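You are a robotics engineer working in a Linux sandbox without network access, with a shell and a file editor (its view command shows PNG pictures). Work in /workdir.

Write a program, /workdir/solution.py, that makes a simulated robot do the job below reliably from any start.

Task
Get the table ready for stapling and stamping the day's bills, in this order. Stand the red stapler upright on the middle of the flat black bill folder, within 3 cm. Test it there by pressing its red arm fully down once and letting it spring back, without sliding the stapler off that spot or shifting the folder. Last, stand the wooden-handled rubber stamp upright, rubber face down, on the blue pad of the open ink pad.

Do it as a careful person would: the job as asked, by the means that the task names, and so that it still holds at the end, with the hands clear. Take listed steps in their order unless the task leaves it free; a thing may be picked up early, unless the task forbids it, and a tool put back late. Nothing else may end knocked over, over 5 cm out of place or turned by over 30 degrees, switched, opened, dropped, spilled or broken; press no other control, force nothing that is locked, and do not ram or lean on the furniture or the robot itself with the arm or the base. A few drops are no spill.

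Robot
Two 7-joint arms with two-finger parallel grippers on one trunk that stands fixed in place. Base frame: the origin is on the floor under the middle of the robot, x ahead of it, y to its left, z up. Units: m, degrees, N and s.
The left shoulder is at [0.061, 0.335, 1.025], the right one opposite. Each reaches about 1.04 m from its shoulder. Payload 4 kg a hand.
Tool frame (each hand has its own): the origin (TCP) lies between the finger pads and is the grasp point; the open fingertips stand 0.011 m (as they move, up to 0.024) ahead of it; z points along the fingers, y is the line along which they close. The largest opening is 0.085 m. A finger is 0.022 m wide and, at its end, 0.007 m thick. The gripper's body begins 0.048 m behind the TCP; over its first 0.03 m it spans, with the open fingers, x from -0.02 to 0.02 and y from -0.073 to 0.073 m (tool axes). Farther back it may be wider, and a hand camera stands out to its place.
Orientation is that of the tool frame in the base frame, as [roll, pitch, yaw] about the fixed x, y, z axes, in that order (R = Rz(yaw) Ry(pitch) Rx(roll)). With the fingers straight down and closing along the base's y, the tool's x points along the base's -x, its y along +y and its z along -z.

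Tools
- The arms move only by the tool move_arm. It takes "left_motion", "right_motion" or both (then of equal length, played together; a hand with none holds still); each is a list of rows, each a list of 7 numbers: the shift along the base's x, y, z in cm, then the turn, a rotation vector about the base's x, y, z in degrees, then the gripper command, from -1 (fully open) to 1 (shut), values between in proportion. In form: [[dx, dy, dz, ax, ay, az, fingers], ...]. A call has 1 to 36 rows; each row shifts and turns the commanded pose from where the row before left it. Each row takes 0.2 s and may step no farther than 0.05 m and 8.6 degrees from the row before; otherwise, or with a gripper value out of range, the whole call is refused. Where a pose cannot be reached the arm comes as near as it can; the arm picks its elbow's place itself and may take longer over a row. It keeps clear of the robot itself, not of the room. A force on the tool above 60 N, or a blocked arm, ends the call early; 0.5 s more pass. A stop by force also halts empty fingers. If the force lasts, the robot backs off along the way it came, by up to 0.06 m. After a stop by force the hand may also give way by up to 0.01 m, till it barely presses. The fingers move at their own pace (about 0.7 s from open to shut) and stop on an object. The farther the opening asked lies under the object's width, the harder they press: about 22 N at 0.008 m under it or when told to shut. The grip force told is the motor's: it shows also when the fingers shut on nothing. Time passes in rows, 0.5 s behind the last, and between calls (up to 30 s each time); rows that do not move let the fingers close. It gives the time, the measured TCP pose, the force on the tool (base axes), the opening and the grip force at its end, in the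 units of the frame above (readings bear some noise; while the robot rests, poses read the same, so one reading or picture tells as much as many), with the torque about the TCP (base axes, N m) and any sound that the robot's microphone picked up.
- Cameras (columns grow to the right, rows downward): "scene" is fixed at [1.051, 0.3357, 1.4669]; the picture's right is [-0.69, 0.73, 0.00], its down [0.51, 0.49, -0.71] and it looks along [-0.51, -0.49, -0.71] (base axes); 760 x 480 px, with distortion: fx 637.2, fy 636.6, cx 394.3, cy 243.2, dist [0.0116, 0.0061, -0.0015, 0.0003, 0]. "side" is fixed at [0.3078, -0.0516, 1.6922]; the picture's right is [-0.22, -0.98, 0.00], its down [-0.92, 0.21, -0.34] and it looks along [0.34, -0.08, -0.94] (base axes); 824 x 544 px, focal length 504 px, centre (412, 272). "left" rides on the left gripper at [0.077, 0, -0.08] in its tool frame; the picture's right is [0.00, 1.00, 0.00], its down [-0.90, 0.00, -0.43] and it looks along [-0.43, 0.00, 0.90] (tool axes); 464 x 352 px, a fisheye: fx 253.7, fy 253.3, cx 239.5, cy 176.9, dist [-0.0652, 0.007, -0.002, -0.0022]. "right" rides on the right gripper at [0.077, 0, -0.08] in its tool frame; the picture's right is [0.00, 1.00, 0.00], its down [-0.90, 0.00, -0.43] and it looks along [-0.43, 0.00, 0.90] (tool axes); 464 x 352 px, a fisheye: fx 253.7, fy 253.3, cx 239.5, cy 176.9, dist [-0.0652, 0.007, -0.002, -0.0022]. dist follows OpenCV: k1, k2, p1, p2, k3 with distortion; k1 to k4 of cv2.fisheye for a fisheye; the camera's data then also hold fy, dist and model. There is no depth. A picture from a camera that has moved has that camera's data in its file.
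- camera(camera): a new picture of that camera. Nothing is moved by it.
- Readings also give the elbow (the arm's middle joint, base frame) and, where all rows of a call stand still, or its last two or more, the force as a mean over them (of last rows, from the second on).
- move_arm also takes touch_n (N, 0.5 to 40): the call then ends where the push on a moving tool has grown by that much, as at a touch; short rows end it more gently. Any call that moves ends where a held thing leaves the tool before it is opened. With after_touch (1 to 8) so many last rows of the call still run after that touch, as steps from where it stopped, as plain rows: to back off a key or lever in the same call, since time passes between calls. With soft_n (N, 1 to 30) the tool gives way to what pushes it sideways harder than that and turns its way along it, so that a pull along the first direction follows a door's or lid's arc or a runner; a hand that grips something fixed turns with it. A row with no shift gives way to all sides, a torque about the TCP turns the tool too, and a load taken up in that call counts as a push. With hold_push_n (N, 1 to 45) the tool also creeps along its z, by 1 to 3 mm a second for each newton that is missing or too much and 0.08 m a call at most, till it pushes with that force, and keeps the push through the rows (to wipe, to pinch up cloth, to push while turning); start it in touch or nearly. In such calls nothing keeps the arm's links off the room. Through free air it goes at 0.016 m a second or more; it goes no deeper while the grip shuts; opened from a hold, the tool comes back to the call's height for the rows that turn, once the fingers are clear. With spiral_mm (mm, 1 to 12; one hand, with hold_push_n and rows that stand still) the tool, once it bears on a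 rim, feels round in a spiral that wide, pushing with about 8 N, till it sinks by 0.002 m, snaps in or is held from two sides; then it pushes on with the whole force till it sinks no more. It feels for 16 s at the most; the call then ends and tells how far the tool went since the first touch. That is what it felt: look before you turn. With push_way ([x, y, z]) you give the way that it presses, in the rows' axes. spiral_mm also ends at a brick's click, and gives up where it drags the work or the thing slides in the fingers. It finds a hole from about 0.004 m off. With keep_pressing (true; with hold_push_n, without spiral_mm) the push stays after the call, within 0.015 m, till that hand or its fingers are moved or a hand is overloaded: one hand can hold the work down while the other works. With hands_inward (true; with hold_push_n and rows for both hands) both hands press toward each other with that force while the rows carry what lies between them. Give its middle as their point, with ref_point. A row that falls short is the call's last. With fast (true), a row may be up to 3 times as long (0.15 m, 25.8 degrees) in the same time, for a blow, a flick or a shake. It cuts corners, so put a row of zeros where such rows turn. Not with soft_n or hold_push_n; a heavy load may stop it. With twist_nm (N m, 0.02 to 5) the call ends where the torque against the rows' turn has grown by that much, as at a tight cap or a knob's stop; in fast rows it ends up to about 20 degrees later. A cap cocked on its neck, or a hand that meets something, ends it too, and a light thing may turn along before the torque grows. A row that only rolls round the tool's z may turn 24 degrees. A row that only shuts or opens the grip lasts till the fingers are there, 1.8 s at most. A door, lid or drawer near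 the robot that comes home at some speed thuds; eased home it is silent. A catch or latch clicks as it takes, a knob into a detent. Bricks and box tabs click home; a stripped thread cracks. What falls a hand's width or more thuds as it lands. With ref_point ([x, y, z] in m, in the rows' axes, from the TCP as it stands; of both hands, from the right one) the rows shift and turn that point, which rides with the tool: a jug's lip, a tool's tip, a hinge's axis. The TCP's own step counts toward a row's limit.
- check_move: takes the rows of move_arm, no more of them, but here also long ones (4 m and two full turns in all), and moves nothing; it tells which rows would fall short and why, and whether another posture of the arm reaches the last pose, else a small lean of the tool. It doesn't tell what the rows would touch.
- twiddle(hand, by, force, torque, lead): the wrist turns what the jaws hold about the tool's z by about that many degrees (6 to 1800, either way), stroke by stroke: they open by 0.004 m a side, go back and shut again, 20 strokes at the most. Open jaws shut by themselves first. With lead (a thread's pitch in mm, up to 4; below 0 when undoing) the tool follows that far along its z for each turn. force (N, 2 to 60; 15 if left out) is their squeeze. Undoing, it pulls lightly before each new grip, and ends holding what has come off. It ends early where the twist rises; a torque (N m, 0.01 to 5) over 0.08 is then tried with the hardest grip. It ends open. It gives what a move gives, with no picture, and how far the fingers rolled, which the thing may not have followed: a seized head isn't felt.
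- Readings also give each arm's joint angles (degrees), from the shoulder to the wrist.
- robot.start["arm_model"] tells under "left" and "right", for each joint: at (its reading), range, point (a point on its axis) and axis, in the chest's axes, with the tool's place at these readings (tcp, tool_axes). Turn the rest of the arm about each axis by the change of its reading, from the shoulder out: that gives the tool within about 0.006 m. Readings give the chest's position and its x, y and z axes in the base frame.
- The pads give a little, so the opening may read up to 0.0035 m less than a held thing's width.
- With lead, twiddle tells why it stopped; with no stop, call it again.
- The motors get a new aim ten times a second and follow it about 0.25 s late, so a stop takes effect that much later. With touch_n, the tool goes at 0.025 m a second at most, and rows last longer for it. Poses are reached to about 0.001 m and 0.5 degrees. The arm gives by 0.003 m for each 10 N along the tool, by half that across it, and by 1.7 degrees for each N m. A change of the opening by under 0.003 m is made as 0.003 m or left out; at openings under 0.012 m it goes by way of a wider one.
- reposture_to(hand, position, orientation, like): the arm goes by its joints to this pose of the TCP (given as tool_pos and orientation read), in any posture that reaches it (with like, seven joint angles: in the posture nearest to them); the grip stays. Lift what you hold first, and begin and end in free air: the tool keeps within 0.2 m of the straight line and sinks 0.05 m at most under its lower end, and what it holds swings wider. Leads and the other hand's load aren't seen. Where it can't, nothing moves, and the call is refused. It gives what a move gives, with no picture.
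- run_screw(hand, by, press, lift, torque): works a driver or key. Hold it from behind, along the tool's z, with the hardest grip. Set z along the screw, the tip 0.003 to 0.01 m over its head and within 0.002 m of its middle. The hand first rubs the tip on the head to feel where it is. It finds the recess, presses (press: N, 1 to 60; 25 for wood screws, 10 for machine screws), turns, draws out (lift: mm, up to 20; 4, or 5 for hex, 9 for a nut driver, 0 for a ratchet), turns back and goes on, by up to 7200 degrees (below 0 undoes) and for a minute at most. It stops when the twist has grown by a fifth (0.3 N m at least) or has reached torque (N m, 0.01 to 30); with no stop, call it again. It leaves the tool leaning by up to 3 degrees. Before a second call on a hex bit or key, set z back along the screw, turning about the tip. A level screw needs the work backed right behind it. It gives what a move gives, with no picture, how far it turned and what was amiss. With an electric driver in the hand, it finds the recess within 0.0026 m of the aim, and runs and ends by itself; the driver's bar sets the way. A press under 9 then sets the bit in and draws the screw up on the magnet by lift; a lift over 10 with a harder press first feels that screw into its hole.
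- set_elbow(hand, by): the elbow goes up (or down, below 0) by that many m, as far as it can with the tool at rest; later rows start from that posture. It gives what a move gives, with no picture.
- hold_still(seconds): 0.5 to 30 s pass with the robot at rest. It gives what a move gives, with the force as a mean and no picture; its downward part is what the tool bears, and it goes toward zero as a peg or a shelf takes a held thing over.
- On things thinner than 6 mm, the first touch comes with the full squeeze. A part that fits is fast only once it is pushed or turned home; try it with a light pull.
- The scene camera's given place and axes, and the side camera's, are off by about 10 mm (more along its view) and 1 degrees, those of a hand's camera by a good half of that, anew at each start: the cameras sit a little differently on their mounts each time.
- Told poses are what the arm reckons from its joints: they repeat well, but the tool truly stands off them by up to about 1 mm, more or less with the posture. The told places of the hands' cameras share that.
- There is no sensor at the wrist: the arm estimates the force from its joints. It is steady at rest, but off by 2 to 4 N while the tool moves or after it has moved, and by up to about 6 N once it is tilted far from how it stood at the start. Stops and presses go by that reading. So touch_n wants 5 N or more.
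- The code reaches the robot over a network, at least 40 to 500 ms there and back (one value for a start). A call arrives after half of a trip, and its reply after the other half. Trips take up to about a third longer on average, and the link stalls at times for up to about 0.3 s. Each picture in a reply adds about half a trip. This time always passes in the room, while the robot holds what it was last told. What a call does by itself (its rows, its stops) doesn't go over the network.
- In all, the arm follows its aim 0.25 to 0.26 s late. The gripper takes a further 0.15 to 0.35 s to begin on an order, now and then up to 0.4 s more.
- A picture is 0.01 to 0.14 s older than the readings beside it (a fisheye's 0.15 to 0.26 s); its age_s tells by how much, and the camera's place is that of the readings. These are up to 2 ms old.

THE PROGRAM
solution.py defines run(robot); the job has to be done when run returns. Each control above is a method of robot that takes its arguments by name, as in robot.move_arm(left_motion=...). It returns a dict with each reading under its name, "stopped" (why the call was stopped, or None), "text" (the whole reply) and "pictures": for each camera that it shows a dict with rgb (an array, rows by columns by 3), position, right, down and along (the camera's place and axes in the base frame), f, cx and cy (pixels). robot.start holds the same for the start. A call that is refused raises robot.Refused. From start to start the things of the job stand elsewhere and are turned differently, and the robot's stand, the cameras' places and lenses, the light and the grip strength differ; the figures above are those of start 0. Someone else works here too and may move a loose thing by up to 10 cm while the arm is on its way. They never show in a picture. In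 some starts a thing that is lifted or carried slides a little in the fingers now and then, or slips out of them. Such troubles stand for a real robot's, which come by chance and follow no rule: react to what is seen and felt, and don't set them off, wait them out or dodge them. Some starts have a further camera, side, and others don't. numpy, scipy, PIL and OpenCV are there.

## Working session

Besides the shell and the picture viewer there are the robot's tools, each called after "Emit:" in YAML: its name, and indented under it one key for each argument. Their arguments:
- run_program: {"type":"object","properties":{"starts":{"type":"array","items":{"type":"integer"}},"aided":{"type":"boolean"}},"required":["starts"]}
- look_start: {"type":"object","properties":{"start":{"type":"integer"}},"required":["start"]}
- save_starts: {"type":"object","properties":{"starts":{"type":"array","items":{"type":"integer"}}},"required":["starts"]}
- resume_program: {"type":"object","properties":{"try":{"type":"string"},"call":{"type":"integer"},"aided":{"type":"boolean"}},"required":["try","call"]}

Start 0 reads:
t: 0.0
left_tool_pos: [0.4359, 0.1468, 1.0607]
left_orientation: [-180.0, 0.0, -179.9]
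left_contact_force: [0.0, 0.0, 0.0]
left_torque: [0.0, 0.0, 0.0]
left_width: 0.0851
left_grasp_force: 0.0
left_joint angles: [8.4, 16.8, -23.8, 85.4, 6.9, 79.2, 147.4]
left_elbow: [0.1789, 0.3179, 1.4279]
right_tool_pos: [0.5437, -0.2959, 0.9906]
right_orientation: [-179.9, 0.1, -179.9]
right_contact_force: [0.0, 0.0, 0.0]
right_torque: [0.0, 0.0, 0.0]
right_width: 0.0851
right_grasp_force: 0.0
right_joint angles: [-27.2, 36.9, -55.5, 81.2, 30.6, 77.5, 150.8]
right_elbow: [0.2771, -0.4509, 1.364]
chest position: [0.0, 0.0002, 1.0247]
chest axes: [[1.0, 0.0, 0.0], [0.0, 1.0, 0.0], [0.0, 0.0, 1.0]]
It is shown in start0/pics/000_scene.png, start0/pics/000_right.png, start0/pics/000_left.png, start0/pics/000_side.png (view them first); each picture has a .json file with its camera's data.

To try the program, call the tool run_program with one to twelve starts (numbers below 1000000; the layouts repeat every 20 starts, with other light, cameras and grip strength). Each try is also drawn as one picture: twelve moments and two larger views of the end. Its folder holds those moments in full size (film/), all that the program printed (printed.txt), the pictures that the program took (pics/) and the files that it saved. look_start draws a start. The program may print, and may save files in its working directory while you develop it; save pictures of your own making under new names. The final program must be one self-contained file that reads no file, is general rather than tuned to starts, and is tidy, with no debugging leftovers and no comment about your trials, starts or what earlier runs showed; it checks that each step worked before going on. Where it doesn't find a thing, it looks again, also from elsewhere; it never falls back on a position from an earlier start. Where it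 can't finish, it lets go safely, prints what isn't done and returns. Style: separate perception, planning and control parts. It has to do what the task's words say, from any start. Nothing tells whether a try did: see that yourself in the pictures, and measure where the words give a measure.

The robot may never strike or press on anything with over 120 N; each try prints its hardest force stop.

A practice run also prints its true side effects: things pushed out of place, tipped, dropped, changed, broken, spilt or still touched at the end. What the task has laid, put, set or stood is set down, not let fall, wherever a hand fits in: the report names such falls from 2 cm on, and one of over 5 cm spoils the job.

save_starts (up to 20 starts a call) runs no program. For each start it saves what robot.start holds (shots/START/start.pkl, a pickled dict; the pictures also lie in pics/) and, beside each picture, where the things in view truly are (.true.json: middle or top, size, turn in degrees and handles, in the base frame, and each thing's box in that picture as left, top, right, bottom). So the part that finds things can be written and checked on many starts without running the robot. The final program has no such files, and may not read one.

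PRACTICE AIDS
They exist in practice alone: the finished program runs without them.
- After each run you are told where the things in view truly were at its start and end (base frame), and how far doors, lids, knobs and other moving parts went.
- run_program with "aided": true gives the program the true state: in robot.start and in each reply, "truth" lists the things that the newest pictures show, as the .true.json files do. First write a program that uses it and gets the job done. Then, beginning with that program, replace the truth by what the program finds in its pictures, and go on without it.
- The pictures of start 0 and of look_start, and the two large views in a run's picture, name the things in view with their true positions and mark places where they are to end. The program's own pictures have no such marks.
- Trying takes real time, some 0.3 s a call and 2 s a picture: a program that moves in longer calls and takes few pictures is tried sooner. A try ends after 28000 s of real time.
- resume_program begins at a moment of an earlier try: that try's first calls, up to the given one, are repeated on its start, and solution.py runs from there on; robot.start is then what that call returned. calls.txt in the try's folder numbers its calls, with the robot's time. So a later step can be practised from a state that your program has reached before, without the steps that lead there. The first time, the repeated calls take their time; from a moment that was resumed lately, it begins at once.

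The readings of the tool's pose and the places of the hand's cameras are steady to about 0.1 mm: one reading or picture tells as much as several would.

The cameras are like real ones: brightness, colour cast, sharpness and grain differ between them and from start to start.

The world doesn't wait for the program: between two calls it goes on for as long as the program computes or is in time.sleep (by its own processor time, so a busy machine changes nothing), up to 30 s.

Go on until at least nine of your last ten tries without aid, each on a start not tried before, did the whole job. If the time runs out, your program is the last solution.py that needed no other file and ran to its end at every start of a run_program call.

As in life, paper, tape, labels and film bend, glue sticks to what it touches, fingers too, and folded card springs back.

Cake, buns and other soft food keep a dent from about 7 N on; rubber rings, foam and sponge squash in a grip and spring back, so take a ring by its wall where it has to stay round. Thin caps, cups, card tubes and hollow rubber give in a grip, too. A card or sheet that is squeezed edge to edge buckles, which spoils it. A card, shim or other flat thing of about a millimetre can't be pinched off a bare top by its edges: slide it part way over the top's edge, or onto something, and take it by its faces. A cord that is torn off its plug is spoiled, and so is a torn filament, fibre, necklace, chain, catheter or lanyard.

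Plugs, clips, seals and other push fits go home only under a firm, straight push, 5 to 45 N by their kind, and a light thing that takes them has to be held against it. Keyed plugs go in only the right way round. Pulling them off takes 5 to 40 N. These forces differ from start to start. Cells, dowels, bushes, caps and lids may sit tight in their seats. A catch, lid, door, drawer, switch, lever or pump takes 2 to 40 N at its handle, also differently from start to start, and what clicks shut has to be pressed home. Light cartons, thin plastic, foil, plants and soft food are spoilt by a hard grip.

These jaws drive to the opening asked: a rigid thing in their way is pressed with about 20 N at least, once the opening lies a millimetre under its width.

```bash
cd /workdir; ls -laR . | head -50; for f in start0/pics/*.json; do echo $f; cat $f; echo; done; nproc; python3 -c "import numpy, scipy, cv2, PIL; print(numpy.__version__, scipy.__version__, cv2.__version__, PIL.__version__)"
```

```text
.:
total 16
drwxr-xr-x  4 agent agent 4096 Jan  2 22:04 .
drwxr-xr-x 22 root  root  4096 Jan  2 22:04 ..
drwxr-xr-x  2 agent agent 4096 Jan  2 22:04 pics
drwxr-xr-x  3 agent agent 4096 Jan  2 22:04 start0

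./pics:
total 8
drwxr-xr-x 2 agent agent 4096 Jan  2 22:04 .
drwxr-xr-x 4 agent agent 4096 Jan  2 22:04 ..

./start0:
total 12
drwxr-xr-x 3 agent agent 4096 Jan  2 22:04 .
drwxr-xr-x 4 agent agent 4096 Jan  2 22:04 ..
drwxr-xr-x 2 agent agent 4096 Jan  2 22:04 pics

./start0/pics:
total 1828
drwxr-xr-x 2 agent agent   4096 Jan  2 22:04 .
drwxr-xr-x 3 agent agent   4096 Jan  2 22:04 ..
-rw-r--r-- 1 agent agent    269 Jan  1  1970 000_left.json
-rw-r--r-- 1 agent agent 285385 Jan  1  1970 000_left.png
-rw-r--r-- 1 agent agent    272 Jan  1  1970 000_right.json
-rw-r--r-- 1 agent agent 252610 Jan  1  1970 000_right.png
-rw-r--r-- 1 agent agent    274 Jan  1  1970 000_scene.json
-rw-r--r-- 1 agent agent 568223 Jan  1  1970 000_scene.png
-rw-r--r-- 1 agent agent    200 Jan  1  1970 000_side.json
-rw-r--r-- 1 agent agent 736496 Jan  1  1970 000_side.png
start0/pics/000_left.json
{"position": [0.3586, 0.1482, 1.1406], "right": [-0.0007, 1.0, 0.0004], "down": [0.9023, 0.0005, 0.4311], "along": [0.4311, 0.0007, -0.9023], "f": 253.7, "cx": 239.5, "cy": 176.9, "fy": 253.3, "dist": [-0.0652, 0.007, -0.002, -0.0022], "model": "fisheye", "age_s": 0.2}
start0/pics/000_right.json
{"position": [0.4674, -0.296, 1.071], "right": [-0.0008, 1.0, -0.0008], "down": [0.9016, 0.0011, 0.4326], "along": [0.4326, -0.0004, -0.9016], "f": 253.7, "cx": 239.5, "cy": 176.9, "fy": 253.3, "dist": [-0.0652, 0.007, -0.002, -0.0022], "model": "fisheye", "age_s": 0.197}
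start0/pics/000_scene.json
{"position": [1.051, 0.3357, 1.4669], "right": [-0.6879, 0.7258, 0.0], "down": [0.5132, 0.4863, -0.7072], "along": [-0.5133, -0.4865, -0.707], "f": 637.2, "cx": 394.3, "cy": 243.2, "fy": 636.6, "dist": [0.0116, 0.0061, -0.0015, 0.0003, 0], "model": "radial", "age_s": 0.099}
start0/pics/000_side.json
{"position": [0.3078, -0.0516, 1.6922], "right": [-0.2212, -0.9752, 0.0], "down": [-0.9156, 0.2077, -0.3443], "along": [0.3358, -0.0762, -0.9388], "f": 503.8, "cx": 412.0, "cy": 272.0, "age_s": 0.056}
2
2.3.5 1.16.1 4.12.0 12.3.0
```

View /workdir/start0/pics/000_scene.png

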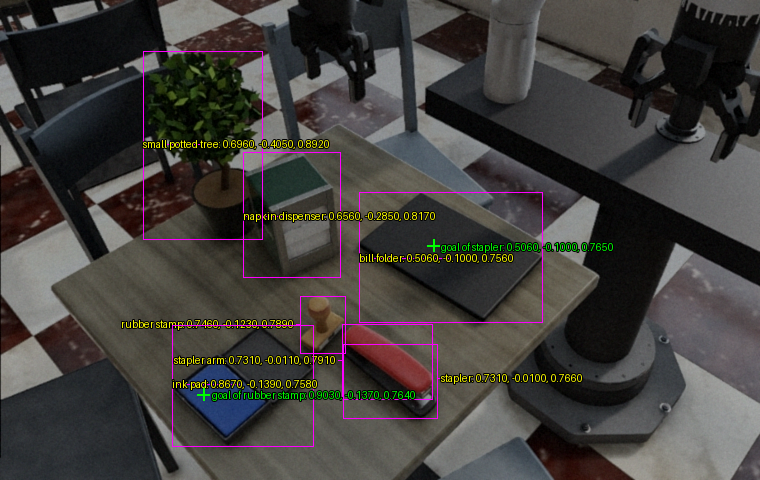

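View /workdir/start0/pics/000_side.png

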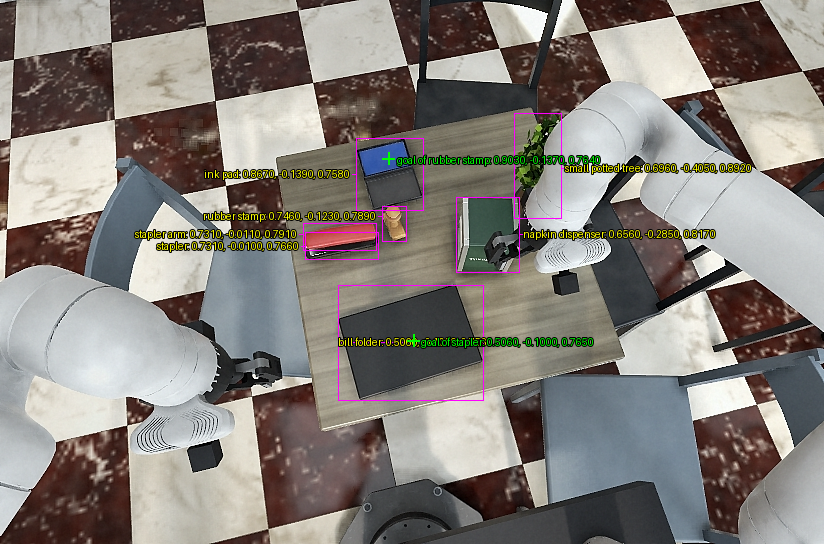

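View /workdir/start0/pics/000_left.png

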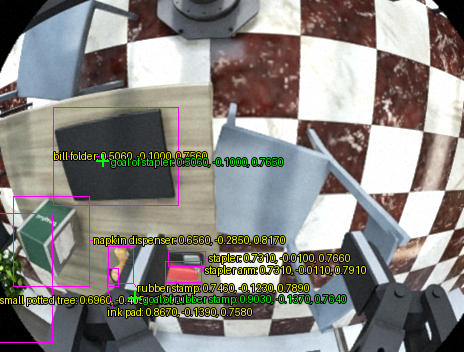

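View /workdir/start0/pics/000_right.png

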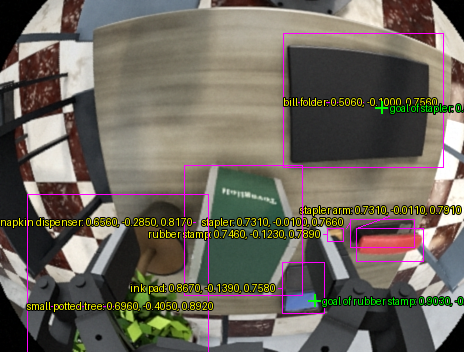

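Emit:
save_starts:
  starts: [0,1,2,3,4,5,6,7,8,9,10,11,12,13,14,15,16,17,18,19]

```text
shots/0: start.pkl, pics/000_scene.true.json, pics/000_right.true.json, pics/000_left.true.json, pics/000_side.true.json
shots/1: start.pkl, pics/000_scene.true.json, pics/000_right.true.json, pics/000_left.true.json, pics/000_side.true.json
shots/2: start.pkl, pics/000_scene.true.json, pics/000_right.true.json, pics/000_left.true.json, pics/000_side.true.json
shots/3: start.pkl, pics/000_scene.true.json, pics/000_right.true.json, pics/000_left.true.json, pics/000_side.true.json
shots/4: start.pkl, pics/000_scene.true.json, pics/000_right.true.json, pics/000_left.true.json, pics/000_side.true.json
shots/5: start.pkl, pics/000_scene.true.json, pics/000_right.true.json, pics/000_left.true.json, pics/000_side.true.json
shots/6: start.pkl, pics/000_scene.true.json, pics/000_right.true.json, pics/000_left.true.json, pics/000_side.true.json
shots/7: start.pkl, pics/000_scene.true.json, pics/000_right.true.json, pics/000_left.true.json, pics/000_side.true.json
shots/8: start.pkl, pics/000_scene.true.json, pics/000_right.true.json, pics/000_left.true.json, pics/000_side.true.json
shots/9: start.pkl, pics/000_scene.true.json, pics/000_right.true.json, pics/000_left.true.json, pics/000_side.true.json
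shots/10: start.pkl, pics/000_scene.true.json, pics/000_right.true.json, pics/000_left.true.json, pics/000_side.true.json
shots/11: start.pkl, pics/000_scene.true.json, pics/000_right.true.json, pics/000_left.true.json, pics/000_side.true.json
shots/12: start.pkl, pics/000_scene.true.json, pics/000_right.true.json, pics/000_left.true.json, pics/000_side.true.json
shots/13: start.pkl, pics/000_scene.true.json, pics/000_right.true.json, pics/000_left.true.json, pics/000_side.true.json
shots/14: start.pkl, pics/000_scene.true.json, pics/000_right.true.json, pics/000_left.true.json, pics/000_side.true.json
shots/15: start.pkl, pics/000_scene.true.json, pics/000_right.true.json, pics/000_left.true.json, pics/000_side.true.json
shots/16: start.pkl, pics/000_scene.true.json, pics/000_right.true.json, pics/000_left.true.json, pics/000_side.true.json
shots/17: start.pkl, pics/000_scene.true.json, pics/000_right.true.json, pics/000_left.true.json, pics/000_side.true.json
shots/18: start.pkl, pics/000_scene.true.json, pics/000_right.true.json, pics/000_left.true.json, pics/000_side.true.json
shots/19: start.pkl, pics/000_scene.true.json, pics/000_right.true.json, pics/000_left.true.json, pics/000_side.true.json
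```

```bash
cd /workdir; ls -R shots/0 shots/1; cat shots/0/pics/000_scene.true.json; python3 -c "
import pickle
s=pickle.load(open('shots/0/start.pkl','rb'))
for k,v in s.items():
    if k=='pictures':
        for c,p in v.items(): print(c,{a:(b if a!='rgb' else b.shape) for a,b in p.items()})
    else: print(k,':',v)
"
```

```text
shots/0:
pics
start.pkl

shots/0/pics:
000_left.json
000_left.png
000_left.true.json
000_right.json
000_right.png
000_right.true.json
000_scene.json
000_scene.png
000_scene.true.json
000_side.json
000_side.png
000_side.true.json

shots/1:
pics
start.pkl

shots/1/pics:
000_left.json
000_left.png
000_left.true.json
000_right.json
000_right.png
000_right.true.json
000_scene.json
000_scene.png
000_scene.true.json
000_side.json
000_side.png
000_side.true.json
{"time_s": 0.0, "things": [{"name": "stapler", "centre": [0.731, -0.01, 0.766], "size": [0.15, 0.038, 0.032], "yaw": -90.0, "tilt": 0, "foot_top_z": [0.75, 0.782], "box": [343, 344, 437, 418]}, {"name": "bill folder", "centre": [0.506, -0.1, 0.756], "size": [0.16, 0.24, 0.012], "yaw": -176.0, "tilt": 0, "foot_top_z": [0.75, 0.762], "box": [359, 192, 542, 322]}, {"name": "stapler arm", "centre": [0.731, -0.011, 0.791], "handles": [[0.731, 0.03, 0.806]], "moves": "turns", "axis": [-1.0, 0.0, 0.0], "pivot": [0.731, -0.069, 0.774], "now": -0.0, "shut_open": [0.0, 9.0], "box": [342, 324, 432, 399]}, {"name": "rubber stamp", "centre": [0.746, -0.123, 0.789], "size": [0.062, 0.032, 0.078], "yaw": -171.0, "tilt": 0, "foot_top_z": [0.75, 0.828], "handles": [[0.746, -0.123, 0.811]], "box": [300, 296, 345, 353]}, {"name": "ink pad", "top": [0.903, -0.137, 0.764], "size": [0.096, 0.058], "yaw": 93.0}, {"name": "napkin dispenser", "centre": [0.656, -0.285, 0.817], "size": [0.095, 0.1, 0.135], "yaw": 166.0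, "tilt": 0, "foot_top_z": [0.75, 0.885], "box": [243, 152, 340, 277]}, {"name": "small potted tree", "centre": [0.696, -0.405, 0.892], "size": [0.13, 0.13, 0.285], "yaw": -180.0, "tilt": 0, "foot_top_z": [0.75, 1.035], "box": [143, 51, 262, 239]}, {"name": "ink pad", "centre": [0.867, -0.139, 0.758], "size": [0.11, 0.144, 0.016], "yaw": 93.0, "tilt": 0, "foot_top_z": [0.75, 0.766], "box": [172, 325, 313, 446]}]}stopped : None
text : t: 0.0
left_tool_pos: [0.4359, 0.1468, 1.0607]
left_orientation: [-180.0, 0.0, -179.9]
left_contact_force: [0.0, 0.0, 0.0]
left_torque: [0.0, 0.0, 0.0]
left_width: 0.0851
left_grasp_force: 0.0
left_joint angles: [8.4, 16.8, -23.8, 85.4, 6.9, 79.2, 147.4]
left_elbow: [0.1789, 0.3179, 1.4279]
right_tool_pos: [0.5437, -0.2959, 0.9906]
right_orientation: [-179.9, 0.1, -179.9]
right_contact_force: [0.0, 0.0, 0.0]
right_torque: [0.0, 0.0, 0.0]
right_width: 0.0851
right_grasp_force: 0.0
right_joint angles: [-27.2, 36.9, -55.5, 81.2, 30.6, 77.5, 150.8]
right_elbow: [0.2771, -0.4509, 1.364]
chest position: [0.0, 0.0002, 1.0247]
chest axes: [[1.0, 0.0, 0.0], [0.0, 1.0, 0.0], [0.0, 0.0, 1.0]]
t : 0.0
left_tool_pos : [0.4359, 0.1468, 1.0607]
left_orientation : [-180.0, 0.0, -179.9]
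left_contact_force : [0.0, 0.0, 0.0]
left_torque : [0.0, 0.0, 0.0]
left_width : 0.0851
left_grasp_force : 0.0
left_joint angles : [8.4, 16.8, -23.8, 85.4, 6.9, 79.2, 147.4]
left_elbow : [0.1789, 0.3179, 1.4279]
right_tool_pos : [0.5437, -0.2959, 0.9906]
right_orientation : [-179.9, 0.1, -179.9]
right_contact_force : [0.0, 0.0, 0.0]
right_torque : [0.0, 0.0, 0.0]
right_width : 0.0851
right_grasp_force : 0.0
right_joint angles : [-27.2, 36.9, -55.5, 81.2, 30.6, 77.5, 150.8]
right_elbow : [0.2771, -0.4509, 1.364]
chest position : [0.0, 0.0002, 1.0247]
chest axes : [[1.0, 0.0, 0.0], [0.0, 1.0, 0.0], [0.0, 0.0, 1.0]]
scene {'position': array([1.051 , 0.3357, 1.4669]), 'right': array([-0.6879,  0.7258,  0.    ]), 'down': array([ 0.5132,  0.4863, -0.7072]), 'along': array([-0.5133, -0.4865, -0.707 ]), 'f': 637.2, 'cx': 394.3, 'cy': 243.2, 'fy': 636.6, 'dist': array([ 0.0116,  0.0061, -0.0015,  0.0003,  0.    ]), 'model': 'radial', 'age_s': 0.099, 'rgb': (480, 760, 3)}
right {'position': array([ 0.4674, -0.296 ,  1.071 ]), 'right': array([-8.e-04,  1.e+00, -8.e-04]), 'down': array([0.9016, 0.0011, 0.4326]), 'along': array([ 4.326e-01, -4.000e-04, -9.016e-01]), 'f': 253.7, 'cx': 239.5, 'cy': 176.9, 'fy': 253.3, 'dist': array([-0.0652,  0.007 , -0.002 , -0.0022]), 'model': 'fisheye', 'age_s': 0.197, 'rgb': (352, 464, 3)}
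left {'position': array([0.3586, 0.1482, 1.1406]), 'right': array([-7.e-04,  1.e+00,  4.e-04]), 'down': array([9.023e-01, 5.000e-04, 4.311e-01]), 'along': array([ 4.311e-01,  7.000e-04, -9.023e-01]), 'f': 253.7, 'cx': 239.5, 'cy': 176.9, 'fy': 253.3, 'dist': array([-0.0652,  0.007 , -0.002 , -0.0022]), 'model': 'fisheye', 'age_s': 0.2, 'rgb': (352, 464, 3)}
side {'position': array([ 0.3078, -0.0516,  1.6922]), 'right': array([-0.2212, -0.9752,  0.    ]), 'down': array([-0.9156,  0.2077, -0.3443]), 'along': array([ 0.3358, -0.0762, -0.9388]), 'f': 503.8, 'cx': 412.0, 'cy': 272.0, 'age_s': 0.056, 'rgb': (544, 824, 3)}
arm_model : {'left': {'at': [8.38, 16.81, -23.77, 85.39, 6.86, 79.2, 147.41], 'range': [[-175.0, 175.0], [-126.0, 126.0], [-175.0, 175.0], [2.0, 145.0], [-175.0, 175.0], [-117.0, 117.0], [-175.0, 175.0]], 'point': [[0.06, 0.33, -0.1284], [0.0608, 0.3353, 0.0], [0.1219, 0.3328, 0.2014], [0.1788, 0.3185, 0.4035], [0.3482, 0.203, 0.3653], [0.4358, 0.1469, 0.3455], [0.4359, 0.1468, 0.1781]], 'axis': [[0.0, 0.0, -1.0], [0.1457, 0.9893, 0.0], [0.2861, -0.0421, 0.9573], [0.5151, 0.8491, -0.1166], [0.8283, -0.5282, -0.1869], [0.5378, 0.8431, 0.0008], [0.0008, 0.0004, -1.0]], 'slides': [False, False, False, False, False, False, False], 'tcp': [0.436, 0.1469, 0.036], 'tool_axes': [[-1.0, -0.0011, -0.0008], [-0.0011, 1.0, 0.0004], [0.0008, 0.0004, -1.0]]}, 'right': {'at': [-27.21, 36.92, -55.48, 81.2, 30.56, 77.53, 150.78], 'range': [[-175.0, 175.0], [-126.0, 126.0], [-175.0, 175.0], [2.0, 145.0], [-175.0, 175.0], [-117.0, 117.0], [-175.0, 175.0]], 'point': [[0.06, -0.33, -0.1284], [0.0575, -0.3348, 0.0], [0.167, -0.3982, 0.1682], [0.2773, -0.4509, 0.3395], [0.4529, -0.3463, 0.2981], [0.5431, -0.2955, 0.2754], [0.5434, -0.2955, 0.1079]], 'axis': [[0.0, 0.0, 1.0], [0.4572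, 0.8893, 0.0], [-0.5342, 0.2747, -0.7995], [-0.3267, 0.8052, 0.4949], [-0.8522, -0.4774, 0.2141], [-0.4891, 0.8722, -0.0021], [-0.0026, 0.0009, 1.0]], 'slides': [False, False, False, False, False, False, False], 'tcp': [0.5438, -0.2957, -0.0341], 'tool_axes': [[-1.0, -0.001, -0.0026], [-0.001, 1.0, -0.0009], [0.0026, -0.0009, -1.0]]}}
```

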